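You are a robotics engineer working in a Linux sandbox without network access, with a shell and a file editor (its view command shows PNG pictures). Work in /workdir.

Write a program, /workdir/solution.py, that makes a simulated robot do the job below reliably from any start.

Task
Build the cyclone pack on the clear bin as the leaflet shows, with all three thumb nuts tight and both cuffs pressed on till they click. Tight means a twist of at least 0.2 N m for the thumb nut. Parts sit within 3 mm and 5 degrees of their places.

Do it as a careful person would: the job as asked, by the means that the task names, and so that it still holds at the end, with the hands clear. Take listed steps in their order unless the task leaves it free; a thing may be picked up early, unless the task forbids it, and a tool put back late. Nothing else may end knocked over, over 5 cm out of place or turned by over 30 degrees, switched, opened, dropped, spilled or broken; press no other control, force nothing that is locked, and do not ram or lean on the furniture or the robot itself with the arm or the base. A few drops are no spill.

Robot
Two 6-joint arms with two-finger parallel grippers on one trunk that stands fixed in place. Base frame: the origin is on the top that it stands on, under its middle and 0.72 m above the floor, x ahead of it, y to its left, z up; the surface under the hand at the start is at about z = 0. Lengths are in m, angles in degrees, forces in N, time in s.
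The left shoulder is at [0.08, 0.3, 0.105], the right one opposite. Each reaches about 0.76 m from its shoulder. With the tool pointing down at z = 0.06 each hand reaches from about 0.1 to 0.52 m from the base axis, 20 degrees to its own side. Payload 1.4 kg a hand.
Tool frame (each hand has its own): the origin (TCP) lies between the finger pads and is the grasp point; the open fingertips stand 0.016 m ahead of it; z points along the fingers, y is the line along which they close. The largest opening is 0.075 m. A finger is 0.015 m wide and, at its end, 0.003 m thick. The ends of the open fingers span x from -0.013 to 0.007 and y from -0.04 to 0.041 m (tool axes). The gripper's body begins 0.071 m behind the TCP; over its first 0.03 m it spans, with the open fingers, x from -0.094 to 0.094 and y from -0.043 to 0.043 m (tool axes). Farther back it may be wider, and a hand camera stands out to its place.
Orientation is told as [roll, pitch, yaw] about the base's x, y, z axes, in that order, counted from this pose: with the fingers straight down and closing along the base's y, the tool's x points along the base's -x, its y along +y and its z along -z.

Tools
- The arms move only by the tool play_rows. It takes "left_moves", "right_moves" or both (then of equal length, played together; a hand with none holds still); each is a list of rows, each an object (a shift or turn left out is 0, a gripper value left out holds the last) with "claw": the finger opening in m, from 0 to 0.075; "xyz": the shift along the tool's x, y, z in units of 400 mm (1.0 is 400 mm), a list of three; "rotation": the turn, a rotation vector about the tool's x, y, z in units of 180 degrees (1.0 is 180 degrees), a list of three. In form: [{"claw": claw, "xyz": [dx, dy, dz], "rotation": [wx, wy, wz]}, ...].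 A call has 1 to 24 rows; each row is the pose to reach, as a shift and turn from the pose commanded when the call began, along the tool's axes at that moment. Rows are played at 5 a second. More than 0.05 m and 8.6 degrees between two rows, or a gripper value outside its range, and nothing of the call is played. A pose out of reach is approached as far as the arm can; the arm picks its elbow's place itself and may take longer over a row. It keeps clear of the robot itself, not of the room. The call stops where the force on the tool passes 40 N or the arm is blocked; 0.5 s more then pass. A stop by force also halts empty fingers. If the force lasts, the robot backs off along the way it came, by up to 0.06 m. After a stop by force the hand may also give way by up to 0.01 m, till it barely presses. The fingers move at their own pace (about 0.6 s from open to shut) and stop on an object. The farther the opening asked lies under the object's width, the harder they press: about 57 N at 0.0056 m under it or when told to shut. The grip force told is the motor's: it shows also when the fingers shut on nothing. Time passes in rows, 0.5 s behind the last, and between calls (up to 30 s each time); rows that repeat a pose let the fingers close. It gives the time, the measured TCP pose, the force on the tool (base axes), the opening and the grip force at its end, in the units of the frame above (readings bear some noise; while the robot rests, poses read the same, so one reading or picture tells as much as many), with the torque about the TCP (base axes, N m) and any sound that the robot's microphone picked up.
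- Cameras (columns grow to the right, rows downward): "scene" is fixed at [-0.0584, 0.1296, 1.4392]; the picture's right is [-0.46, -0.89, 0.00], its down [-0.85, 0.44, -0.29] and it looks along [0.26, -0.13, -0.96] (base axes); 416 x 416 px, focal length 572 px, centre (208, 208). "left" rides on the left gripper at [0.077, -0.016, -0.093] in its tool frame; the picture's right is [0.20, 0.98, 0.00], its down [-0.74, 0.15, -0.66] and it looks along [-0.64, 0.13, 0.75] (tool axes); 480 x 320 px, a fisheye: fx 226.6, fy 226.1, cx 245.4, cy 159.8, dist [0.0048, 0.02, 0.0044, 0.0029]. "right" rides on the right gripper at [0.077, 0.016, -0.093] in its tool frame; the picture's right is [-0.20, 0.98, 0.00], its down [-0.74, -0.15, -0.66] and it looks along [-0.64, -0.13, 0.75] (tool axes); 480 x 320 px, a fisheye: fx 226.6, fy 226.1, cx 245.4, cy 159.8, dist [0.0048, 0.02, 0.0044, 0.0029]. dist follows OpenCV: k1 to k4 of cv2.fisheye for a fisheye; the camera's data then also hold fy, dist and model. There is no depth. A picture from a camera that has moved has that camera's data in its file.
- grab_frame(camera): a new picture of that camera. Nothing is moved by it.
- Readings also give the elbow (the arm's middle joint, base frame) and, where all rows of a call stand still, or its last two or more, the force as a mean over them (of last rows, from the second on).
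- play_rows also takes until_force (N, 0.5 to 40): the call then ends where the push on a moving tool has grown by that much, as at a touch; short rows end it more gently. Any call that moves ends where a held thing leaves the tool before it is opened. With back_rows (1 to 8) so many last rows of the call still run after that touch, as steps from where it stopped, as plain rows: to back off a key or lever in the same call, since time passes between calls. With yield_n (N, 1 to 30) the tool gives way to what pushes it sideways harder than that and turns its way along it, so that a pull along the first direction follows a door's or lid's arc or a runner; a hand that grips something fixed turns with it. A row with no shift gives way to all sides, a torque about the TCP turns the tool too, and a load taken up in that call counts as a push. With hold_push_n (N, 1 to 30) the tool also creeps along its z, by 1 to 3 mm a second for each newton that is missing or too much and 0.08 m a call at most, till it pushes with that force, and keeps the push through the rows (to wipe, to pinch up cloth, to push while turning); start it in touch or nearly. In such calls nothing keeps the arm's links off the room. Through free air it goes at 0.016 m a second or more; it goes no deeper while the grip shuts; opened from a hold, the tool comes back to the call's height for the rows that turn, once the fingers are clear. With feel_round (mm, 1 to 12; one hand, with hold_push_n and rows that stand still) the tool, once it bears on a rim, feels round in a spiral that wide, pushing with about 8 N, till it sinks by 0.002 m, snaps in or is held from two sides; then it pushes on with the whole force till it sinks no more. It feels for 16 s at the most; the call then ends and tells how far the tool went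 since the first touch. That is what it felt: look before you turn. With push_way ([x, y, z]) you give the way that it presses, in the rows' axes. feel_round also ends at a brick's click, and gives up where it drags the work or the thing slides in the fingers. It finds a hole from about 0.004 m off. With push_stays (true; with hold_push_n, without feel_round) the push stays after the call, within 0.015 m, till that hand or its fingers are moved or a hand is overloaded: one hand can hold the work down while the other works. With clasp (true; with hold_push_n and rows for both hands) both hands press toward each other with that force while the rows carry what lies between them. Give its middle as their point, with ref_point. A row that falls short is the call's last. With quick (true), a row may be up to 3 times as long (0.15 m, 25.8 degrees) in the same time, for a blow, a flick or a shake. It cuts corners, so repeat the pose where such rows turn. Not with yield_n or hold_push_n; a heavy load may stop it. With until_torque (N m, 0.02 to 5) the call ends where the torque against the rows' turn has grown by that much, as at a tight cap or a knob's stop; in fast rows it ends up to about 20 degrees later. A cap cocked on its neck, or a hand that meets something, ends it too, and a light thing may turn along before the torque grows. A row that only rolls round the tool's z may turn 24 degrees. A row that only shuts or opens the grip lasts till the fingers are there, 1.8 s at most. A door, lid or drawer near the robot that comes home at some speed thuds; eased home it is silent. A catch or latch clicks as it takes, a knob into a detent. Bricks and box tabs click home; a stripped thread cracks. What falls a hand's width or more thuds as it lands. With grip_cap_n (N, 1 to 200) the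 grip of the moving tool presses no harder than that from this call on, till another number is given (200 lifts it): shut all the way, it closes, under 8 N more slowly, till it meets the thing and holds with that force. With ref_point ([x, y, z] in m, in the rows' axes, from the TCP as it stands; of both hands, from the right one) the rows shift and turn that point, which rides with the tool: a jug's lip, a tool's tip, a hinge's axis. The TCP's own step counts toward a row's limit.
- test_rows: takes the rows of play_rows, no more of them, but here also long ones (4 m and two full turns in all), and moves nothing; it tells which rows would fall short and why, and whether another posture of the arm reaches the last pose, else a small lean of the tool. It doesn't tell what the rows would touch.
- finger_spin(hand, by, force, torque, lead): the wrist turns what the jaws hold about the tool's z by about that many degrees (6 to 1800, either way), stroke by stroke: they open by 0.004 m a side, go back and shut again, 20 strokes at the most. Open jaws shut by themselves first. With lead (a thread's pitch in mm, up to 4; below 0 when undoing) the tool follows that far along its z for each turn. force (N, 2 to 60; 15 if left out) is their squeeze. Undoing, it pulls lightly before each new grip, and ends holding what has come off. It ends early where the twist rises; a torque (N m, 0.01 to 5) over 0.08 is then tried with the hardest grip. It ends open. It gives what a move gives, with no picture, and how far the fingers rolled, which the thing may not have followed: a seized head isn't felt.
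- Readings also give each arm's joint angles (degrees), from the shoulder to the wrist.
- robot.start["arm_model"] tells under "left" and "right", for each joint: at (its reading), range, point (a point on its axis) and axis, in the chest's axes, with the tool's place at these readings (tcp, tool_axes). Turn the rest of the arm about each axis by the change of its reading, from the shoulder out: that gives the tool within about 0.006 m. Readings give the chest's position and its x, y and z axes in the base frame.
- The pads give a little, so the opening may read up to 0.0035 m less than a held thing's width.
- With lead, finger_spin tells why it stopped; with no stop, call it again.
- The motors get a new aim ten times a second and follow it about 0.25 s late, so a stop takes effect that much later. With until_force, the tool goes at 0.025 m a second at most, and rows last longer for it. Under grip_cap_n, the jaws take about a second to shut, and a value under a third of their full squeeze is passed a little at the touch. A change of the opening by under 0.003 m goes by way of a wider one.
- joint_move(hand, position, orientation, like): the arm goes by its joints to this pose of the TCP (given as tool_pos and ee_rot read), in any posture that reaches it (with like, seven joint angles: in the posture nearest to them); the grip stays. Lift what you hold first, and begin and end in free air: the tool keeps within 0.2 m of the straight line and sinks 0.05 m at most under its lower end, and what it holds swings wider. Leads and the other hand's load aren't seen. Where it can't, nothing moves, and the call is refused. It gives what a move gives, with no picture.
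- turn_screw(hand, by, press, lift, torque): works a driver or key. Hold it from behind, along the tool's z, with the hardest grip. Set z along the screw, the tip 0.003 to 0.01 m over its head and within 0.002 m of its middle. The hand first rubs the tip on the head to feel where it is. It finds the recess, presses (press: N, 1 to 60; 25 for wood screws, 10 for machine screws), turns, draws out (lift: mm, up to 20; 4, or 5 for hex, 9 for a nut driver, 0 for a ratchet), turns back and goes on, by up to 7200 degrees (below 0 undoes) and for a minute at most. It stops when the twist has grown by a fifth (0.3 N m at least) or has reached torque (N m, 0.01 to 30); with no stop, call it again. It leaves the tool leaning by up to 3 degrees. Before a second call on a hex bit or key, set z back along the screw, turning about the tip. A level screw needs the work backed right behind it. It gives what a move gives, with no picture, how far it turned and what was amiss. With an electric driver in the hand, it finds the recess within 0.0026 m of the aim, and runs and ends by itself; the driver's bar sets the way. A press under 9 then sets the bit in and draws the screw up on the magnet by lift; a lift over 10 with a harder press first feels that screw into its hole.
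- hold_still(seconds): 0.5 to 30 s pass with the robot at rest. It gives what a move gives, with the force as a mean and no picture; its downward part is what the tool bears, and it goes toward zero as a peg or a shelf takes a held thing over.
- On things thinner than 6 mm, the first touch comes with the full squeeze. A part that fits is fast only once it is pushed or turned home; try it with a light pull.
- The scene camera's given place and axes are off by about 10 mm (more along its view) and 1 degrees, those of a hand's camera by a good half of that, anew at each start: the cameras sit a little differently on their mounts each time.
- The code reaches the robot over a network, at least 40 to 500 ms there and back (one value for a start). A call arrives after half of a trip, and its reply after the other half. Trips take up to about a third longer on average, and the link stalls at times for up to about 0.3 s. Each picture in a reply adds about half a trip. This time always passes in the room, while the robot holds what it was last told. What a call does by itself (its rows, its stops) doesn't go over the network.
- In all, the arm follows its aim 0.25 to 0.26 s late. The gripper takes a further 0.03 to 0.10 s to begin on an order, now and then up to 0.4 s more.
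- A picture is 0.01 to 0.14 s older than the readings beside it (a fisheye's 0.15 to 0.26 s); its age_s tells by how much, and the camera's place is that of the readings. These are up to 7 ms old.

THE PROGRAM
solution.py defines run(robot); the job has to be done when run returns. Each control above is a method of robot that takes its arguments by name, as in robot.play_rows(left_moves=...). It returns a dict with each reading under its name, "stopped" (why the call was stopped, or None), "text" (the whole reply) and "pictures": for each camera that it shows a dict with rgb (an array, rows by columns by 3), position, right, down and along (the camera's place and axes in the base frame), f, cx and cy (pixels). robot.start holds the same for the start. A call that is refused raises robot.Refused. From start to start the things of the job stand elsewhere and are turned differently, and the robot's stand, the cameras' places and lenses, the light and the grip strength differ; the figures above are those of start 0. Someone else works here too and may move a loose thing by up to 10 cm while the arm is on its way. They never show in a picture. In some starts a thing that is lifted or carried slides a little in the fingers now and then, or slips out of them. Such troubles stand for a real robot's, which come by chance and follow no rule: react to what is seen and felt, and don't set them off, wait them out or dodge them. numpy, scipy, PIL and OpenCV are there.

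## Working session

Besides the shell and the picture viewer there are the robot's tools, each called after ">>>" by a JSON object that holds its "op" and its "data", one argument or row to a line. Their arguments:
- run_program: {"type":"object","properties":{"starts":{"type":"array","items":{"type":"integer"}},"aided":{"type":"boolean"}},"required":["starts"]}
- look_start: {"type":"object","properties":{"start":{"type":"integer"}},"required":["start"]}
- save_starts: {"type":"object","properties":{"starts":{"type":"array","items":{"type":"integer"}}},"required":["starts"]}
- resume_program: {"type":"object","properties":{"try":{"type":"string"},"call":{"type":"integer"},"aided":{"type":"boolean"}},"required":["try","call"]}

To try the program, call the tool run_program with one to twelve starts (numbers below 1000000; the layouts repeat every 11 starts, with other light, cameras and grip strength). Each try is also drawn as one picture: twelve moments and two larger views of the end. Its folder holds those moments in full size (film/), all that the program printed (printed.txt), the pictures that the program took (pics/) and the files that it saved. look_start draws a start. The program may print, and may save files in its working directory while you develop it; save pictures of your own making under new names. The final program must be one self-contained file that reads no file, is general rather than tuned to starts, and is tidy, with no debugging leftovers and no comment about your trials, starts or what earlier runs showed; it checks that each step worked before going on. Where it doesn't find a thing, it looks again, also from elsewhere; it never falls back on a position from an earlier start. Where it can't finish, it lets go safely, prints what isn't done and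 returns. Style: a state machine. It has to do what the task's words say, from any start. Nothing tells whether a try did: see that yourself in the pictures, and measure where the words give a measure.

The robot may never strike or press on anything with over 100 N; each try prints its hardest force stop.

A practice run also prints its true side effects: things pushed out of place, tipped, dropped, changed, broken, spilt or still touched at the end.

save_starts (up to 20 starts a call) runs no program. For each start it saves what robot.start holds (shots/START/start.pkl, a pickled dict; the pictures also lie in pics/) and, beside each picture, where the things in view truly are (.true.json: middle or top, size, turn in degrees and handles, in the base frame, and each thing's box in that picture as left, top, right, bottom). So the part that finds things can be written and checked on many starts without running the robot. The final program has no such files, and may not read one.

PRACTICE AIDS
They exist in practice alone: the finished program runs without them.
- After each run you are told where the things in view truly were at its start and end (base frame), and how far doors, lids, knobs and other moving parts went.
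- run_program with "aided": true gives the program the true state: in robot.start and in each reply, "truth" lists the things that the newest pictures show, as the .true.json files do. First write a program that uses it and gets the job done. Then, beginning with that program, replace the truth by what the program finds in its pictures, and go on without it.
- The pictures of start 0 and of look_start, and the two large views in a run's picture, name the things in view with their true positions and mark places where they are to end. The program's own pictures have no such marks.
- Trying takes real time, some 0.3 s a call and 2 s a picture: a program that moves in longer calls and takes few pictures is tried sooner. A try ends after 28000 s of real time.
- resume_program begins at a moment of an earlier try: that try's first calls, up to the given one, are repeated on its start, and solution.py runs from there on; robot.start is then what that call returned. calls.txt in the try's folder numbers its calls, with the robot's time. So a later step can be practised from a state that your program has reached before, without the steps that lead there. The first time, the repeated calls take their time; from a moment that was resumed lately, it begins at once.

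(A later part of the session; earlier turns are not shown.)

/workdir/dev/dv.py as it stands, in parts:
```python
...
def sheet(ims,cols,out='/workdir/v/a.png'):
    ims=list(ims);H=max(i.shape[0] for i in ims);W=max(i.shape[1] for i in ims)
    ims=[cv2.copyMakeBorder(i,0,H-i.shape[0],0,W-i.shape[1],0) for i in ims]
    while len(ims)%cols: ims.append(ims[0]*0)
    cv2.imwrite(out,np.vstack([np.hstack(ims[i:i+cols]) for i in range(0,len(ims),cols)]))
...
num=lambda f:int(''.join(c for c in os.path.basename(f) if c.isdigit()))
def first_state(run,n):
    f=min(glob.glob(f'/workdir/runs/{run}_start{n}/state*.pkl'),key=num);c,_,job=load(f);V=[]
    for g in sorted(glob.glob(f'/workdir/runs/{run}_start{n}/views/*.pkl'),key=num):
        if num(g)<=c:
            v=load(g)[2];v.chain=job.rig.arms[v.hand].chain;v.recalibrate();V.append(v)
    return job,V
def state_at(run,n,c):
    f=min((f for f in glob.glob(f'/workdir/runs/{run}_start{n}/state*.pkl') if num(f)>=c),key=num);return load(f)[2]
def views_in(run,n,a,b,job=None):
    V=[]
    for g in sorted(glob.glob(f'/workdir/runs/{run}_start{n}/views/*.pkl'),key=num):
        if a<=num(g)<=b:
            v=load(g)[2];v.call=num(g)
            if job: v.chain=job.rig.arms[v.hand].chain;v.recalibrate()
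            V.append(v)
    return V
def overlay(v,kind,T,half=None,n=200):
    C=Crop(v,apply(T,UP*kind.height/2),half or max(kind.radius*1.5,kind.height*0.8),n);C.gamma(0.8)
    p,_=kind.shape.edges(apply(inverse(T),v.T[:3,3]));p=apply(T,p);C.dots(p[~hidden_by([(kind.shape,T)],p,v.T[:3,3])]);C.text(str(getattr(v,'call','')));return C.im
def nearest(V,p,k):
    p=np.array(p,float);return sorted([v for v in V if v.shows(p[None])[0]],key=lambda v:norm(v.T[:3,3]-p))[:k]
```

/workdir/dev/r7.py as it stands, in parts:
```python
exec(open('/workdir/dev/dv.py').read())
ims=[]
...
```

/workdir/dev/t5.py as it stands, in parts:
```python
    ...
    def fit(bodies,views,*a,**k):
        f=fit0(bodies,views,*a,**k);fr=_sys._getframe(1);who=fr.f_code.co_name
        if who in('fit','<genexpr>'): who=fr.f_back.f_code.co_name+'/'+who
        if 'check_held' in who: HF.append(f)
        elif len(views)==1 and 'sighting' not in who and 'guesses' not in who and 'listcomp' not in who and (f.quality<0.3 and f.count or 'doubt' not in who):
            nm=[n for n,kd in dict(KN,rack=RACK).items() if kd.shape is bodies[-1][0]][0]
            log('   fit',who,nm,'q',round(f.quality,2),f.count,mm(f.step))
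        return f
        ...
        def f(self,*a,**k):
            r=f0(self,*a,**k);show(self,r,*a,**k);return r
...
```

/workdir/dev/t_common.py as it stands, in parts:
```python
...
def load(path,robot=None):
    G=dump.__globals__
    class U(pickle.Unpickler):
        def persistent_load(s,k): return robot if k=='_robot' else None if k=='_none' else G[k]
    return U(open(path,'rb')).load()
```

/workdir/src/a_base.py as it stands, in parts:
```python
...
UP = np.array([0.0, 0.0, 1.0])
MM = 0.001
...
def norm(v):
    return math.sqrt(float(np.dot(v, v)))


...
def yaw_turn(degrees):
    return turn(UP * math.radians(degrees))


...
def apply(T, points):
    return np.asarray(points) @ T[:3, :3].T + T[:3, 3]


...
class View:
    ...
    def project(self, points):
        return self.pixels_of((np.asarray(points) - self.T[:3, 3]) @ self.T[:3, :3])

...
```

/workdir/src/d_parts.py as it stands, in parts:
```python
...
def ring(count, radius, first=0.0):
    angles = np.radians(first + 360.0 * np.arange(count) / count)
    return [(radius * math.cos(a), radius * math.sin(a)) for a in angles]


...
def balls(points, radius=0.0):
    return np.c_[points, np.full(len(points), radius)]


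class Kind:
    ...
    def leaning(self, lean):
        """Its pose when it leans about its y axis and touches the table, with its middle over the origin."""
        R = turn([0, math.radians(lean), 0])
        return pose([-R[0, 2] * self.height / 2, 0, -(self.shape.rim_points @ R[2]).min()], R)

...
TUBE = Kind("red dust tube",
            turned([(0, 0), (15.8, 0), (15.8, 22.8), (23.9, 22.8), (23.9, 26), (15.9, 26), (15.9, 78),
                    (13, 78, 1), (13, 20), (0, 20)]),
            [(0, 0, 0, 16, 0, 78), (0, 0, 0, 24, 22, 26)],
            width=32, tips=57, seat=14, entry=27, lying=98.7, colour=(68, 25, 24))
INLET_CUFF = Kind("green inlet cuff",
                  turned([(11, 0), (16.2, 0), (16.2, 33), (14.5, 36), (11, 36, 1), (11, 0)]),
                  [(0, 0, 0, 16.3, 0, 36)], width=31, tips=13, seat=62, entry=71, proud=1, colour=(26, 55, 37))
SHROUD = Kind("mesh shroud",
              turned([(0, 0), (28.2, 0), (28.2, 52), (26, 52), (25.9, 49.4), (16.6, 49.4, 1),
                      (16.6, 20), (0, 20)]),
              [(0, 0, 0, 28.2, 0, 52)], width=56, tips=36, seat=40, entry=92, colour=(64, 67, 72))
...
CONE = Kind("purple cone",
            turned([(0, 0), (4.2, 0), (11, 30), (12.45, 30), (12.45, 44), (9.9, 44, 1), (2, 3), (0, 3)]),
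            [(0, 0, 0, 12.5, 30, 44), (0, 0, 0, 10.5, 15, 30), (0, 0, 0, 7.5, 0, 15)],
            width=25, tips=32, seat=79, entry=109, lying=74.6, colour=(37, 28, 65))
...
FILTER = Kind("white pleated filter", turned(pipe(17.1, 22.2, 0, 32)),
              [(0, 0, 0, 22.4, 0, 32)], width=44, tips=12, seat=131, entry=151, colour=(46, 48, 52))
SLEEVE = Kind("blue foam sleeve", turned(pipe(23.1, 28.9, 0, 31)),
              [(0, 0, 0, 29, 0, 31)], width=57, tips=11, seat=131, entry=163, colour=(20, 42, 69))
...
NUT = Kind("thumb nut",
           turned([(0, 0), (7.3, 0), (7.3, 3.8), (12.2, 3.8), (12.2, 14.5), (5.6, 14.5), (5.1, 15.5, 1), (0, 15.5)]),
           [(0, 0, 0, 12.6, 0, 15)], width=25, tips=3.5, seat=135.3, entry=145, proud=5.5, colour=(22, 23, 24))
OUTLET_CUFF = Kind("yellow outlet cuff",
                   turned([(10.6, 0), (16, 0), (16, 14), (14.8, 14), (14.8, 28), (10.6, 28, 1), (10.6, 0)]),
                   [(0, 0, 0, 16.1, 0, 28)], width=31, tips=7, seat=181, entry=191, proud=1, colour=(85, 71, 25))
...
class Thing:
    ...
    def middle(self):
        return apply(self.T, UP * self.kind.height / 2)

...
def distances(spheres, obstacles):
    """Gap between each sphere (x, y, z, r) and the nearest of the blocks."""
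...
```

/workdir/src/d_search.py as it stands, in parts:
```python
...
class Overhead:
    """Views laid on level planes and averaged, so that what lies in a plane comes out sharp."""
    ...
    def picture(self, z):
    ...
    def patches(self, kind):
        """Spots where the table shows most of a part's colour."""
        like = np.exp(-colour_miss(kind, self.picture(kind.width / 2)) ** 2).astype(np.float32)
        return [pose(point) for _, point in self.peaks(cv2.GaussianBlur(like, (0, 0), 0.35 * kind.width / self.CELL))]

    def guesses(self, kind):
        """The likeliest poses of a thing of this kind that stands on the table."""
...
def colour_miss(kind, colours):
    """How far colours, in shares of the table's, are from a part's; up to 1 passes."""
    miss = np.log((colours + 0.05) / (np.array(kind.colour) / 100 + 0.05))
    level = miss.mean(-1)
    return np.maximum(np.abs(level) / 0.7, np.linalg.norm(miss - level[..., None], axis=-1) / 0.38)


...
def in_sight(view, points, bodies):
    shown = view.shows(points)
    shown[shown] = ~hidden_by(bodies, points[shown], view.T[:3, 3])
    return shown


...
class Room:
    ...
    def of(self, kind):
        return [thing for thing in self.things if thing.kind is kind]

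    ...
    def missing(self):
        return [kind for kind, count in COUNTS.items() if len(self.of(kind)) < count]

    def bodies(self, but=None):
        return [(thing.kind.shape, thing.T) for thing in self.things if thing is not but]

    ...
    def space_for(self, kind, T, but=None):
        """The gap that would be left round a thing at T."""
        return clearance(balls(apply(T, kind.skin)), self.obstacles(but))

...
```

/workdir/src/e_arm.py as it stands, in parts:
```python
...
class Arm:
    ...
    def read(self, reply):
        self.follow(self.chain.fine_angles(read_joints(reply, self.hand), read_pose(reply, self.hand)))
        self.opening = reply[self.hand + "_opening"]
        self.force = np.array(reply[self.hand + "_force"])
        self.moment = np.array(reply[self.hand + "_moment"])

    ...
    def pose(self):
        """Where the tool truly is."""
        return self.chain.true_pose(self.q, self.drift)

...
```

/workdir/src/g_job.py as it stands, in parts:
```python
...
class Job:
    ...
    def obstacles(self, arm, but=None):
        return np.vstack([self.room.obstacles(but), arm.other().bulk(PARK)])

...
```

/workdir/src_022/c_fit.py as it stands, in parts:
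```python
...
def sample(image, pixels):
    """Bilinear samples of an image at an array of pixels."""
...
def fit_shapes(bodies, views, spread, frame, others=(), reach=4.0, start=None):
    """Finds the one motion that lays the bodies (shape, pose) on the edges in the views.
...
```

View /workdir/v/a.png

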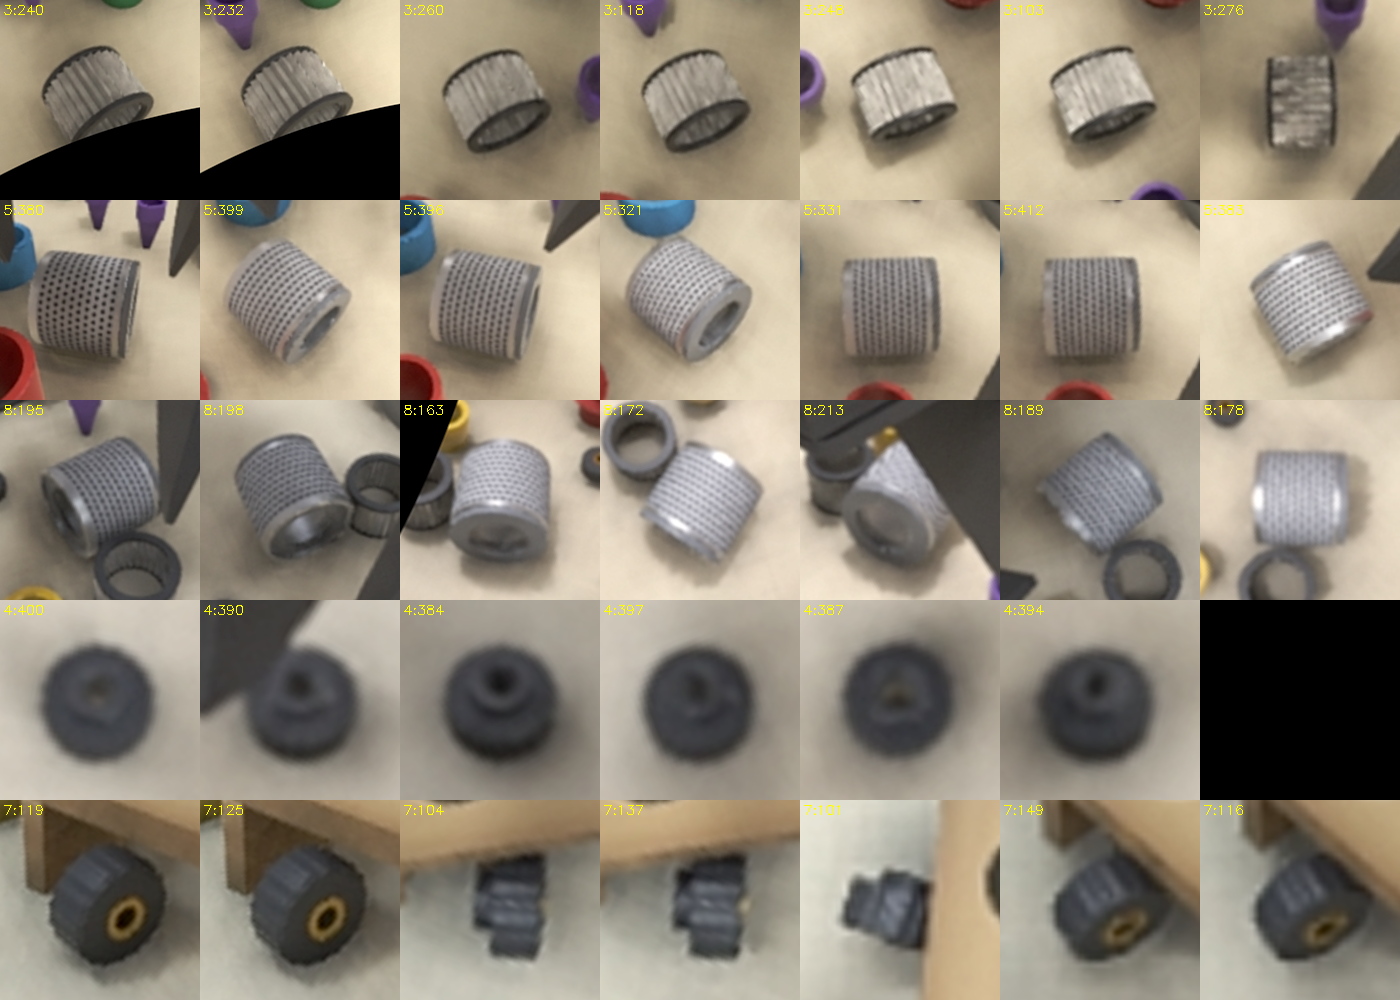

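```bash
cd /workdir; cat > dev/cases.py <<'E'
# (start, first call, last call, kind, xy, lean) of searches in run 023
CASES=[(1,100,115,CONE,(.468,-.346),75),(1,135,150,NUT,(.544,-.383),0),(1,170,186,INLET_CUFF,(.370,-.379),0),
(2,100,119,NUT,(.3425,.2645),0),(2,135,152,OUTLET_CUFF,(.288,.169),90),(2,175,194,OUTLET_CUFF,(.196,.119),0),(2,212,230,TUBE,(.321,.158),0),
(3,100,118,FILTER,(.198,.07),90),(3,119,183,FILTER,(.198,.07),90),(3,245,263,FILTER,(.198,.07),90),(3,245,263,CONE,(.161,.038),0),(3,392,410,NUT,(.280,-.317),0),
(4,100,117,SLEEVE,(.247,-.3035),90),(4,140,157,SLEEVE,(.477,-.155),0),(4,174,191,NUT,(.231,-.345),90),(4,192,253,NUT,(.231,-.345),90),(4,277,294,NUT,(.278,-.278),90),(4,295,357,NUT,(.278,-.278),90),(4,383,400,NUT,(.201,.164),180),(4,419,436,OUTLET_CUFF,(.240,-.321),0),
(5,229,246,SHROUD,(.423,-.34),90),(5,247,266,SHROUD,(.423,-.34),90),(5,297,314,SHROUD,(.154,.038),90),(5,315,375,SHROUD,(.154,.038),90),(5,382,399,SHROUD,(.154,.038),90),(5,529,546,INLET_CUFF,(.321,.158),0),(5,689,731,CONE,(.478,-.32),0),
(6,100,117,TUBE,(.369,.283),99),(6,118,136,TUBE,(.369,.283),99),(6,159,176,TUBE,(.32,.161),99),(6,232,249,NUT,(.201,.11),0),(6,250,269,NUT,(.201,.11),0),(6,232,249,CONE,(.212,.044),75),
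(7,99,116,NUT,(.224,-.117),90),(7,132,149,FILTER,(.161,-.118),0),
(8,104,121,OUTLET_CUFF,(.128,.114),0),(8,122,142,OUTLET_CUFF,(.128,.114),0),(8,161,178,SHROUD,(.162,.041),90),(8,179,216,SHROUD,(.162,.041),90),
(9,133,150,CONE,(.36,-.274),75),(10,99,116,NUT,(.478,.117),0),(10,156,173,SLEEVE,(.161,.118),0)]
def case(i):
    n,a,b,kind,xy,lean=CASES[i]
    fs=[f for f in sorted(glob.glob(f'/workdir/runs/023_start{n}/state*.pkl'),key=num) if num(f)<=a+2]
    job=load(fs[-1])[2];V=[v for v in views_in('023',n,a,b,job)];R=job.room
    R.things=[t for t in R.things if not(t.kind is kind and norm(t.middle()[:2]-xy)<0.02)]
    for k,t in enumerate(list(R.things)):
        if any(o is not t and o.kind.width and t.kind.width and norm(o.middle()[:2]-t.middle()[:2])<0.012 for o in R.things[:k]): R.things.remove(t)
    if kind not in R.missing(): R.things.remove(min(R.of(kind),key=lambda t:norm(t.middle()[:2]-xy)))
    return job,R,V,kind,np.array(xy),lean
E
cat > dev/r8.py <<'E'
exec(open('/workdir/dev/dv.py').read());exec(open('/workdir/dev/cases.py').read())
for i,c in enumerate(CASES):
    if c[5] in(0,180): continue
    job,R,V,kind,xy,lean=case(i);O=Overhead(V,[]);Ps=O.patches(kind)
    gaps=distances(balls([T[:3,3]+UP*kind.width/2 for T in Ps]),R.obstacles());Ps=[T for T,g in zip(Ps,gaps) if g>.25*kind.width]
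    d=[norm(T[:2,3]-xy) for T in Ps];k=int(np.argmin(d))
    best=[]
    for yaw in range(0,360,20):
        T=pose([*xy,0],yaw_turn(yaw))@kind.leaning(kind.lying)
        for reach in(9,6,4):
            m=apply(T,UP*kind.height/2);W=nearest(V,m,6);f=fit_shapes([(kind.shape,T)],W,[reach*MM,reach*MM,.1*MM,0,0,.15],pose(m),R.bodies(),reach);T=f.T@T
        best.append((f.quality,f.count,yaw,T))
    best.sort(key=lambda b:-b[0]);q,cnt,_,T=best[0];opp=[b for b in best if b[3][:3,2]@T[:3,2]<-.7]
    pts=apply(T,[(x,y,kind.tips+4*MM) for x,y in ring(8,.4*kind.width)]);col=np.vstack([sample(v.rgb,v.project(pts[in_sight(v,pts,R.bodies())]))/v.chain.white for v in V]);col=np.median(col,0)
    print(i,c[0],kind.name[-8:],len(V),len(W),'rank',k,'off',round(d[k]*1e3),'q',round(q,2),cnt,'opp',opp and (round(opp[0][0],2),opp[0][1]),'col',(col*100).round(),round(float(colour_miss(kind,col)),2),flush=True)
E
python3 dev/r8.py 2>&1 | grep -v Warn
```

```text
0 1 ple cone 6 6 rank 0 off 7 q 0.36 477 opp (0.17, 481) col [50. 35. 93.] 0.37
4 2 let cuff 6 6 rank 0 off 1 q 0.36 470 opp (0.29, 474) col [88. 72. 23.] 0.19
7 3 d filter 6 5 rank 5 off 18 q 0.47 472 opp (0.44, 531) col [77. 82. 90.] 0.7
8 3 d filter 18 5 rank 5 off 12 q 0.43 450 opp (0.43, 449) col [72. 77. 85.] 0.62
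9 3 d filter 6 5 rank 6 off 10 q 0.44 527 opp (0.43, 507) col [81. 87. 95.] 0.78
12 4 m sleeve 6 5 rank 0 off 5 q 0.42 572 opp (0.4, 609) col [ 31.  72. 125.] 0.67
14 4 humb nut 6 6 rank 5 off 2 q 0.54 255 opp (0.36, 274) col [26. 28. 32.] 0.26
15 4 humb nut 18 6 rank 2 off 1 q 0.53 238 opp (0.39, 313) col [22. 24. 26.] 0.14
16 4 humb nut 6 5 rank 3 off 3 q 0.52 239 opp (0.48, 213) col [25. 27. 31.] 0.22
17 4 humb nut 18 6 rank 3 off 4 q 0.53 278 opp (0.51, 236) col [24. 26. 29.] 0.16
20 5 h shroud 6 3 rank 2 off 22 q 0.39 320 opp (0.35, 429) col [65. 71. 81.] 0.19
21 5 h shroud 6 3 rank 2 off 10 q 0.47 318 opp (0.47, 380) col [74. 81. 96.] 0.28
22 5 h shroud 6 6 rank 1 off 23 q 0.41 722 opp (0.35, 721) col [71. 77. 92.] 0.26
23 5 h shroud 18 4 rank 1 off 39 q 0.46 415 opp (0.42, 472) col [65. 70. 84.] 0.25
24 5 h shroud 6 6 rank 0 off 36 q 0.37 735 opp (0.33, 800) col [67. 73. 86.] 0.23
27 6 ust tube 6 6 rank 0 off 12 q 0.42 816 opp (0.18, 890) col [86. 31. 31.] 0.29
28 6 ust tube 6 3 rank 0 off 13 q 0.4 364 opp (0.3, 375) col [94. 31. 32.] 0.35
29 6 ust tube 6 6 rank 0 off 9 q 0.48 817 opp (0.19, 824) col [84. 28. 28.] 0.22
32 6 ple cone 6 6 rank 1 off 12 q 0.4 370 opp (0.17, 521) col [43. 32. 81.] 0.22
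33 7 humb nut 6 6 rank 4 off 4 q 0.49 259 opp (0.3, 257) col [35. 37. 41.] 0.59
37 8 h shroud 6 4 rank 5 off 20 q 0.36 468 opp (0.31, 679) col [ 87.  96. 116.] 0.52
38 8 h shroud 11 4 rank 0 off 27 q 0.34 497 opp (0.33, 381) col [58. 64. 74.] 0.21
39 9 ple cone 6 6 rank 0 off 17 q 0.47 491 opp (0.13, 520) col [51. 37. 97.] 0.43
```

```bash
cd /workdir; grep -h "  stock" runs/022_start5/log.txt | head -6; cat > dev/r9.py <<'E'
exec(open('/workdir/dev/dv.py').read())
job=state_at('022',5,900 if 0 else 893);print([(t.middle()*1e3).round() for t in job.room.of(NUT)])
job,V=first_state('022',5);print([(t.kind.name[-6:],(t.middle()[:2]*1e3).round()) for t in job.room.things]);print((job.room.fixtures[7:,[0,1,5]]*1e3).round())
O=Overhead(V,[]);im=np.clip(O.picture(0.012)[:,:,::-1]*200,0,255).astype(np.uint8)[::-1,::-1];im=cv2.resize(im,None,fx=1.6,fy=1.6)
sc=cv2.imread('runs/022_start5/film/00.png') if 0 else None
cv2.imwrite('v/a.png',im)
E
python3 dev/r9.py; ls shots/5/pics
```

```text
[82 131]    stock 38 missing ['thumb nut']
[82 131]    stock 38 missing ['thumb nut']
[118 207]    stock 10 missing ['thumb nut']
[159 276]    stock 12 missing ['thumb nut']
[199 349]    stock 10 missing ['thumb nut']
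[241 423]    stock 12 missing []
[array([435., 115.,   8.]), array([518., -48.,   8.]), array([ 330., -115.,    7.])]
[('ar bin', array([370.,   5.])), ('n rack', array([ 275., -151.])), ('arrier', array([248., 295.])), ('gasket', array([449., 218.])), (' plate', array([ 372., -229.])), ('er lid', array([ 597., -239.])), ('sleeve', array([212., -52.])), ('shroud', array([332., 155.])), ('t tube', array([211., 112.])), ('filter', array([ 396., -114.])), ('t cuff', array([ 127., -203.])), ('t cuff', array([ 263., -295.])), ('e cone', array([ 487., -101.])), ('e cone', array([489.,  19.])), ('e cone', array([ 344., -337.])), ('e cone', array([275.,  45.])), ('e cone', array([ 114., -102.])), ('e cone', array([ 81., -53.])), ('mb nut', array([435., 115.])), ('mb nut', array([518., -48.]))]
[[ 588.  287.   78.]
 [ 568.  231.   35.]
 [ 567.  168.   38.]
 [ 569.  225.   38.]
 [ 580.  188.   64.]
 [ 570.  -27.   40.]
 [ 574.  170.   49.]
 [ 569.  271.   41.]
 [ 570.  -40.   41.]
 [ 568.  189.   42.]
 [ 585.  195.   72.]
 [ 598.  234.  104.]
 [ 575.   -5.   50.]
 [ 585.   79.   75.]
 [ 580.  -58.   54.]
 [ 578.   91.   57.]
 [ 590.  112.   82.]
 [ 589.  269.   84.]
 [ 577.  133.   66.]
 [ 589.  292.   82.]
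 [ 598.   94.  102.]
 [ 605.  -52.  117.]
 [ 600.  -44.  107.]
 [ 605.  250.  118.]
 [ 596.  110.  102.]
 [ 600.   19.  106.]
 [ 606.  190.  122.]
 [ 600.  -21.  107.]
 [ 606.   78.  120.]
 [ 607.  190.  121.]
 [ 606.  165.  120.]
 [ 608.  215.  128.]
 [ 607.  271.  121.]
 [ 605.  146.  119.]
 [ 601.  305.  108.]
 [ 604.    4.  116.]
 [ 600.   39.  108.]
 [ 609.   70.  128.]
 [ 611.  214.  127.]
 [ 623.  195.  160.]
 [ 620.   13.  154.]
 [ 621.   34.  152.]
 [ 616.   53.  144.]
 [ 612.  147.  135.]
 [ 628.    9.  165.]
 [ 616. -557.  139.]
 [ 619.   92.  149.]
 [ 622.  258.  156.]
 [ 620.  293.  151.]
 [ 630.  190.  172.]
 [ 616.  234.  149.]
 [ 629.  -42.  170.]
 [ 621.   73.  153.]
 [ 626.  -54.  173.]
 [ 622.  114.  156.]
 [ 622.  276.  156.]
 [ 649.   55.  218.]
 [ 635.   39.  180.]
 [ 643.  -83.  201.]
 [ 648.  219.  222.]
 [ 636.  148.  188.]
 [ 649.  296.  215.]
 [ 634.  -42.  182.]
 [ 635.  203.  183.]
 [ 634.   14.  183.]
 [ 634.   74.  184.]
 [ 635.  154.  185.]
 [ 649.  -27.  218.]
 [ 632.  279.  187.]
 [ 634.  231.  187.]
 [ 643.  190.  202.]
 [ 648.  -68.  211.]
 [ 651.  271.  220.]
 [ 668.  122.  259.]
 [ 657.  -28.  235.]
 [ 669.  -63.  259.]
 [ 669.   68.  264.]
 [ 666.  148.  261.]
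 [ 663.   38.  249.]
 [ 653.  215.  228.]
 [ 658.  195.  238.]
 [ 658.  234.  234.]
 [ 659.  291.  236.]
 [ 668.   17.  260.]
 [ 661.  189.  244.]
 [ 664.  -48.  249.]
 [ 669.   98.  259.]
 [ 664.  261.  251.]
 [ 670.  -90.  266.]
 [ 668.   75.  266.]
 [ 673.   67.  269.]
 [ 676.  197.  275.]
 [ 678.   87.  286.]
 [ 677.  161.  277.]
 [ 682.  119.  297.]]
000_left.json
000_left.png
000_left.true.json
000_right.json
000_right.png
000_right.true.json
000_scene.json
000_scene.png
000_scene.true.json
```

```bash
cd /workdir; cat > dev/r9.py <<'E'
exec(open('/workdir/dev/dv.py').read())
job,V=first_state('022',5);R=job.room;T=pose([.330,-.115,0]);p=np.array([.33,-.115,.0075])
print(R.space_for(NUT,T),R.fit(NUT,T,V))
G=Overhead(V,[NUT]).guesses(NUT);print([(k,(g[:2,3]*1e3).round(),round(R.space_for(NUT,g)*1e3)) for k,g in enumerate(G) if norm(g[:3,3]-T[:3,3])<.02])
print([((g[:2,3]*1e3).round()) for g in G if R.space_for(NUT,g)>-.004][:12])
W=nearest(V,p,12);print([bool(in_sight(v,p[None],R.bodies())[0]) for v in W])
sheet([overlay(v,NUT,T,.05,240) for v in W],6)
E
python3 dev/r9.py
```

```text
0.01393414416674692 (array([[ 1.        ,  0.        ,  0.        ,  0.33117517],
       [ 0.        ,  1.        ,  0.        , -0.11538593],
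       [ 0.        ,  0.        ,  1.        , -0.00005545],
       [ 0.        ,  0.        ,  0.        ,  1.        ]]), np.float64(0.49307277607399486))
[(30, array([ 332., -115.]), 14)]
[array([436., 115.]), array([516., -48.]), array([219., 326.]), array([310., 335.]), array([448., 218.]), array([ 346., -342.]), array([200., 293.]), array([ 74., -66.]), array([256., 262.]), array([ 649., -216.]), array([241., 294.]), array([254., 326.])]
[False, True, False, False, False, False, True, False, False, False, False, False]
```

View /workdir/v/a.png

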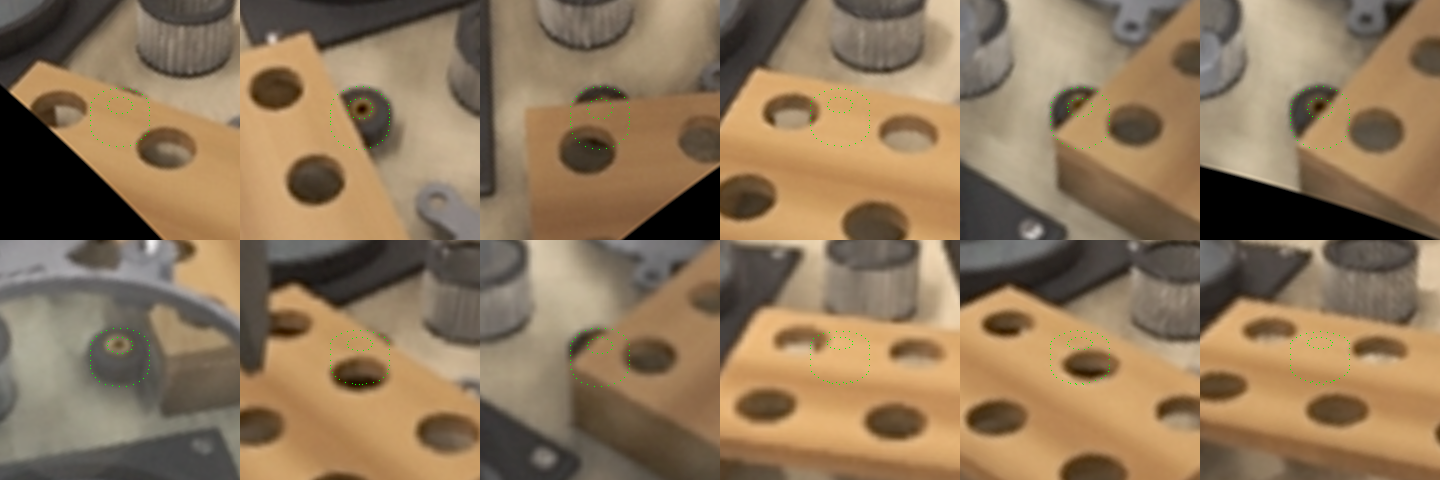

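```bash
cd /workdir; wc -l src/*.py; cat mk.sh; cat src/a_base.py
```

```text
   382 src/a_base.py
   226 src/c_fit.py
   231 src/c_gauge.py
   197 src/d_parts.py
   225 src/d_search.py
   213 src/e_arm.py
   257 src/f_plan.py
   612 src/g_job.py
  2343 total
#!/bin/bash
# usage: mk.sh tail-file "python assignments"
cat src/*.py dev/t_common.py $1 > solution.py; echo -e "$2" >> solution.py; python3 -m py_compile solution.py
"""Builds the cyclone pack on the clear bin with two arms and their hand cameras."""
import copy
import itertools
import math
import time

import cv2
import numpy as np
import scipy.sparse as sparse
from scipy.optimize import linear_sum_assignment
from scipy.spatial import ConvexHull
from scipy.spatial.transform import Rotation

cv2.setNumThreads(1)

HANDS = ("left", "right")
SIDE = {"left": 1, "right": -1}
JOINTS = [0, 1, 3, 4, 5, 6]
TOOL_DOWN = np.diag([-1.0, 1.0, -1.0])
UP = np.array([0.0, 0.0, 1.0])
MM = 0.001


# ---------------------------------------------------------------- geometry

def norm(v):
    return math.sqrt(float(np.dot(v, v)))


def wrap(degrees):
    return (degrees + 180.0) % 360.0 - 180.0


def turn(vector):
    """Rotation matrix of a rotation vector."""
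    angle = norm(vector)
    if angle < 1e-12:
        return np.eye(3)
    x, y, z = np.asarray(vector) / angle
    c, s = math.cos(angle), math.sin(angle)
    d = 1 - c
    return np.array([[c + x * x * d, x * y * d - z * s, x * z * d + y * s],
                     [x * y * d + z * s, c + y * y * d, y * z * d - x * s],
                     [x * z * d - y * s, y * z * d + x * s, c + z * z * d]])


def turn_vector(R):
    """Rotation vector of a rotation matrix."""
    v = 0.5 * np.array([R[2, 1] - R[1, 2], R[0, 2] - R[2, 0], R[1, 0] - R[0, 1]])
    s, c = norm(v), 0.5 * (R[0, 0] + R[1, 1] + R[2, 2] - 1)
    if c < -0.9:
        return Rotation.from_matrix(R).as_rotvec()
    return v if s < 1e-9 else v * (math.atan2(s, c) / s)


def yaw_turn(degrees):
    return turn(UP * math.radians(degrees))


def pose(position=(0, 0, 0), R=None):
    T = np.eye(4)
    T[:3, 3] = position
    if R is not None:
        T[:3, :3] = R
    return T


def inverse(T):
    return pose(-T[:3, :3].T @ T[:3, 3], T[:3, :3].T)


def apply(T, points):
    return np.asarray(points) @ T[:3, :3].T + T[:3, 3]


def shifted(T, shift):
    return pose(T[:3, 3] + shift, T[:3, :3])


def at_height(T, z):
    return shifted(T, UP * (z - T[2, 3]))


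def nudged(T, step):
    """T moved by step[:3] and turned about its own origin by step[3:] (outer axes)."""
    return pose(T[:3, 3] + step[:3], turn(step[3:]) @ T[:3, :3])


def gap(A, B):
    """The step that nudges A onto B."""
    return np.concatenate([B[:3, 3] - A[:3, 3], turn_vector(B[:3, :3] @ A[:3, :3].T)])


def yaw_of(T):
    return math.degrees(math.atan2(T[1, 0] - T[0, 1], T[0, 0] + T[1, 1]))


def lean_of(T):
    return math.degrees(math.acos(min(1.0, max(-1.0, T[2, 2]))))


def tool_axes(heading, tilt):
    """Fingers leaning by tilt towards heading, closing along a level line."""
    return yaw_turn(heading) @ turn([0, -math.radians(tilt), 0]) @ TOOL_DOWN


def read_pose(reply, hand):
    R = Rotation.from_euler("xyz", reply[hand + "_ee_rot"], degrees=True).as_matrix()
    return pose(reply[hand + "_tool_pos"], R @ TOOL_DOWN)


def read_joints(reply, hand):
    return np.radians(np.array(reply[hand + "_joint angles"], float)[JOINTS])


def cross_rows(a, b):
    return a[..., [1, 2, 0]] * b[..., [2, 0, 1]] - a[..., [2, 0, 1]] * b[..., [1, 2, 0]]


def angle_about(axis, a, b):
    """The turn about axis that takes the direction a nearest to b."""
    return math.atan2(axis @ cross_rows(a, b), a @ b - (a @ axis) * (b @ axis))


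# ---------------------------------------------------------------- arm model

class Chain:
    """Kinematics of one arm and the errors between its readings and its true pose."""

    OFFSETS, MOUNT, SAG = slice(0, 6), slice(6, 12), slice(12, 16)
    LENS, BASE, LINKS = slice(16, 20), slice(20, 26), slice(26, 41)
    ERROR_MEAN = np.r_[np.radians([0, 0.2, -0.6, 0, 0, 0]), np.zeros(6), np.radians([0.05, 0.12, 0.27, 0.66]),
                       0.35, 0.2, -0.6, 0, 0, 0, -2 * MM, np.radians([0, -0.9, 0]), np.zeros(15)]
    ERROR_SPREAD = np.r_[np.radians([1, 1, 1.5, 3, 3, 4]), [7 * MM] * 3, np.radians([0.5] * 3),
                         np.radians([0.03, 0.07, 0.12, 0.3]), 0.4, 0.4, 0.6, 0.6,
                         6 * MM, 6 * MM, 3 * MM, np.radians([0.6, 0.6, 0.3]), [0.6 * MM] * 15]
    PLAY = np.radians([0.11, 0.02, 0.02, 0.02, 0.06, 0.03])

    def __init__(self, model, chest):
        self.zero = np.radians(np.array(model["at"])[JOINTS])
        self.limits = np.radians(np.array(model["range"])[JOINTS])
        self.points = np.array(model["point"])[JOINTS] + chest
        axes = np.array(model["axis"])[JOINTS]
        self.axes = axes / np.linalg.norm(axes, axis=1)[:, None]
        R = Rotation.from_matrix(np.array(model["tool_axes"]).T).as_matrix()
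        self.tool = pose(np.array(model["tcp"]) + chest, R)
        self.errors, self.white = self.ERROR_MEAN.copy(), np.full(3, 180.0)

    def frames(self, q, flawed=False):
        """Tool pose, a point on and the direction of each joint axis, and each link's turn."""
        R, t = np.eye(3), np.zeros(3)
        if flawed:
            base, links = self.errors[self.BASE], self.errors[self.LINKS].reshape(5, 3)
            R = turn(base[3:])
            t = self.points[0] + base[:3] - R @ self.points[0]
        points, axes, turns = np.empty((6, 3)), np.empty((6, 3)), []
        for i in range(6):
            points[i] = R @ self.points[i] + t
            axes[i] = R @ self.axes[i]
            Q = turn(axes[i] * (q[i] - self.zero[i]))
            R, t = Q @ R, Q @ (t - points[i]) + points[i]
            turns.append(R)
            if flawed and i < 5:
                t = t + R @ links[i]
        return pose(t, R) @ self.tool, points, axes, turns

    def forward(self, q):
        """The pose of the tool as the robot reads and commands it."""
        return self.frames(q)[0]

    def true_angles(self, q, drift):
        """drift tells, from -1 to 1, on which side of its play each joint lies."""
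        angles = q + self.errors[self.OFFSETS] - self.PLAY * drift
        angles[1:5] += self.errors[self.SAG] * self.weight_torque(q)[1:5]
        return angles

    def true_pose(self, q, drift=0.0):
        return self.frames(self.true_angles(q, drift), True)[0]

    def mount(self):
        error = self.errors[self.MOUNT]
        return pose(error[:3], turn(error[3:]))

    def error_slopes(self, q, camera):
        """How the camera's pose (6) and lens (4) change with each of the errors."""
        _, pivots, axes, turns = self.frames(self.true_angles(q, 0.0), True)
        eye, slopes = camera[:3, 3], np.zeros((10, len(self.errors)))
        joints = np.vstack([cross_rows(axes, eye - pivots).T, axes.T])
        slopes[:6, self.OFFSETS] = joints
        slopes[:6, self.MOUNT] = np.kron(np.eye(2), camera[:3, :3])
        slopes[:6, self.SAG] = joints[:, 1:5] * self.weight_torque(q)[1:5]
        slopes[6:, self.LENS] = np.eye(4)
        slopes[:6, self.BASE] = np.eye(6)
        slopes[:3, self.BASE][:, 3:] = cross_rows(np.eye(3), eye - pivots[0]).T
        slopes[:3, self.LINKS] = np.hstack(turns[:5])
        return slopes

    def weight_torque(self, q):
        """Torque of the arm's own weight on each joint."""
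        T, p, axes, _ = self.frames(q)
        centres = [(p[1] + p[2]) / 2, (p[2] + p[3]) / 2, (p[3] + p[4]) / 2, p[5],
                   apply(T, [-0.04, 0, -0.09])]
        torque = np.zeros(6)
        for link, (mass, centre) in enumerate(zip((1.2, 0.9, 0.4, 0.4, 0.6), centres)):
            lever = centre - p[:link + 2]
            a = axes[:link + 2]
            torque[:link + 2] += 9.81 * mass * (a[:, 1] * lever[:, 0] - a[:, 0] * lever[:, 1])
        return torque

    def jacobian(self, q, flawed=False):
        T, points, axes, _ = self.frames(q, flawed)
        return T, np.vstack([cross_rows(axes, T[:3, 3] - points).T, axes.T])

    def guess(self, T):
        """Joint angles for T in closed form, good to a degree or two, and whatever their limits."""
        p, axes = self.points, self.axes
        wrist = p[4] + axes[4] * ((p[5] - p[4]) @ axes[4])
        motion = T @ inverse(self.tool)
        swing = angle_about(axes[0], wrist - p[0], apply(motion, wrist) - p[0])
        motion = pose(p[0], turn(-swing * axes[0])) @ pose(-p[0]) @ motion
        last = motion[:3, :3] @ axes[5]
        pitch = angle_about(axes[1], axes[4], cross_rows(axes[1], last))
        R = turn(pitch * axes[1])
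        bend = angle_about(axes[4], axes[5], R.T @ last)
        roll = turn_vector((R @ turn(bend * axes[4])).T @ motion[:3, :3]) @ axes[5]
        span = apply(motion, wrist) - R @ (wrist - p[3]) - p[1]
        upper, fore = p[2] - p[1], p[3] - p[2]
        a, b, c = norm(upper), norm(fore), norm(span)
        elbow = math.acos(min(1.0, max(-1.0, (c * c - a * a - b * b) / (2 * a * b))))
        elbow -= angle_about(axes[1], upper, fore)
        shoulder = angle_about(axes[1], upper + turn(elbow * axes[1]) @ fore, span)
        q = self.zero + [swing, shoulder, elbow, pitch - shoulder - elbow, bend, roll]
        return (q - self.errors[self.OFFSETS] + math.pi) % (2 * math.pi) - math.pi

    def solve(self, T, margin=3.0):
        """Joint readings at which the tool truly is at T, or None."""
        low = self.limits[:, 0] + math.radians(margin)
        high = self.limits[:, 1] - math.radians(margin)
        low[2] = max(low[2], math.radians(14))
        q = self.guess(T)
        for step in range(6):
            slack = 0.0 if step > 1 else 0.1
            if (q < low - slack).any() or (q > high + slack).any():
                return None
            now, J = self.jacobian(self.true_angles(q, 0.0), True)
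            error = gap(now, T)
            if step > 1 and norm(error) < 5e-5:
                return q
            q = q + J.T @ np.linalg.solve(J @ J.T + 1e-7 * np.eye(6), error)
        return None

    def fine_angles(self, q, T):
        """The joint readings q made finer by the reading T of the tool's pose."""
        now, J = self.jacobian(q)
        weight = np.r_[[12.0] * 3, [1.0] * 3]
        J = J * weight[:, None]
        return q + np.linalg.solve(J.T @ J + np.eye(6), J.T @ (gap(now, T) * weight))


# ---------------------------------------------------------------- cameras

def hull_planes(corners):
    """Faces of the convex body with these corners (mm)."""
    return np.unique(ConvexHull(np.array(corners) * MM).equations.round(7), axis=0)


def finger_piece(*levels):
    return hull_planes([(x, y, z) for z, back, thick in levels for x in (7, back) for y in (0, thick)])


FINGER_HULLS = [finger_piece((16, -5, 2.8), (9, -10.5, 3.9), (-11.8, -29, 7.4)),
                finger_piece((-11.8, -29, 7.4), (-45, -59, 21.4), (-58, -72, 25))]
PALM_HULL = hull_planes([(x, y, z) for x in (-94, 8) for y in (-50, 50) for z in (-54, -130)])


class View:
    """A hand camera's picture with its calibrated pose."""

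    def __init__(self, picture, hand, chain, q, drift, opening, other_arm):
        self.rgb = np.asarray(picture["rgb"])
        self.hand, self.chain, self.q, self.drift, self.opening = hand, chain, q, drift, opening
        axes = np.c_[picture["right"], picture["down"], picture["along"]]
        read = pose(picture["position"], Rotation.from_matrix(axes).as_matrix())
        self.on_tool = inverse(chain.forward(q)) @ read
        self.told = np.array([picture["f"], picture["fy"], picture["cx"], picture["cy"]], float)
        self.dist = np.array(picture["dist"], float)
        self.other_arm, self.gradient = other_arm, None
        self.recalibrate()

    def recalibrate(self):
        self.tool = self.chain.true_pose(self.q, self.drift)
        self.T = self.tool @ self.on_tool @ self.chain.mount()
        self.lens = self.told + self.chain.errors[Chain.LENS]

    def taken_from(self, q, other_arm):
        """The view, without a picture, that the same camera would have at the joint angles q."""
        view = copy.copy(self)
        view.q, view.drift, view.opening, view.other_arm = q, 0.0, 0.075, other_arm
        view.rgb = view.gradient = None
        view.recalibrate()
        return view

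    def inside(self, pixels):
        u, v = pixels[..., 0], pixels[..., 1]
        return (u > 3) & (u < 476) & (v > 3) & (v < 316) & (np.hypot(u - 245, v - 160) < 245)

    def behind_hand(self, points, margin=1.2 * MM):
        """Whether the camera's own hand hides each point."""
        back = inverse(self.tool)
        eye = apply(back, self.T[:3, 3])
        way = apply(back, points) - eye
        pieces = [(PALM_HULL, np.ones(3), 0.0)]
        pieces += [(planes, np.array([1, side, 1]), self.opening / 2) for planes in FINGER_HULLS for side in (-1, 1)]
        hidden = np.zeros(len(points), bool)
        for planes, mirror, out in pieces:
            rate = (way * mirror) @ planes[:, :3].T + 1e-12
            share = (margin - planes[:, 3] - planes[:, :3] @ (eye * mirror - [0, out, 0])) / rate
            enter = np.where(rate < 0, share, 0).max(1)
            hidden |= enter < np.where(rate > 0, share, 1).min(1, initial=1)
        return hidden

    def behind_other_arm(self, points):
        way = points - self.T[:3, 3]
        length = np.linalg.norm(way, axis=1)[:, None]
        centres = self.other_arm[:, :3] - self.T[:3, 3]
        along = np.clip((way / length) @ centres.T, 0, length)
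        return ((centres ** 2).sum(1) - 2 * along * ((way / length) @ centres.T) + along ** 2
                < self.other_arm[:, 3] ** 2).any(1)

    def shows(self, points, margin=1.2 * MM):
        """Whether each point is in the picture and not behind the robot."""
        shown = self.inside(self.project(points))
        shown[shown] = ~(self.behind_hand(points[shown], margin) | self.behind_other_arm(points[shown]))
        return shown

    def sees(self, point, within):
        """Whether the point is near and roughly ahead of the camera."""
        way = point - self.T[:3, 3]
        return norm(way) < within and way @ self.T[:3, 2] > 0.4 * norm(way)

    def free_pixels(self):
        """Mask of the pixels that show the room."""
        pixels = np.dstack(np.meshgrid(np.arange(120), np.arange(80))).reshape(-1, 2) * 4 + 1.5
        free = self.inside(pixels) & ~self.behind_hand(self.T[:3, 3] + self.rays(pixels), 3 * MM)
        return np.kron(free.reshape(80, 120), np.ones((4, 4))).astype(np.uint8)

    def slopes(self):
        """Colour gradients along x and y, on a scale that does not depend on the light."""
        if self.gradient is None:
            light = cv2.GaussianBlur((self.rgb.astype(np.float32) / 180) ** 2.2, (0, 0), 0.6)
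            around = cv2.blur(cv2.blur(light.mean(2), (15, 15)), (15, 15)) + 0.03
            gradient = np.dstack([cv2.Scharr(light, -1, 1, 0), cv2.Scharr(light, -1, 0, 1)])
            self.gradient = np.round(gradient * (52 * around ** -0.8)[..., None]).astype(np.int16)
        return self.gradient

    def bend(self, angle):
        k, a = self.dist, angle * angle
        return angle * (1 + a * (k[0] + a * (k[1] + a * (k[2] + a * k[3]))))

    def pixels_of(self, X):
        """Pixels of points given in the camera's frame."""
        r = np.hypot(X[..., 0], X[..., 1]) + 1e-12
        scale = self.bend(np.arctan2(r, X[..., 2])) / r
        return X[..., :2] * scale[..., None] * self.lens[:2] + self.lens[2:]

    def project(self, points):
        return self.pixels_of((np.asarray(points) - self.T[:3, 3]) @ self.T[:3, :3])

    def bearings(self, pixels):
        """Unit rays of pixels in the camera's frame."""
        xy = (np.asarray(pixels, float) - self.lens[2:]) / self.lens[:2]
        r = np.hypot(xy[..., 0], xy[..., 1]) + 1e-12
        table = np.linspace(0, 1.5, 600)
        angle = np.interp(r, self.bend(table), table)
        return np.concatenate([xy * (np.sin(angle) / r)[..., None], np.cos(angle)[..., None]], -1)

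    def rays(self, pixels):
        return self.bearings(pixels) @ self.T[:3, :3].T

    def on_plane(self, pixels, height):
        ray = self.rays(pixels)
        return self.T[:3, 3] + ray * ((height - self.T[2, 3]) / ray[..., 2])[..., None]
```

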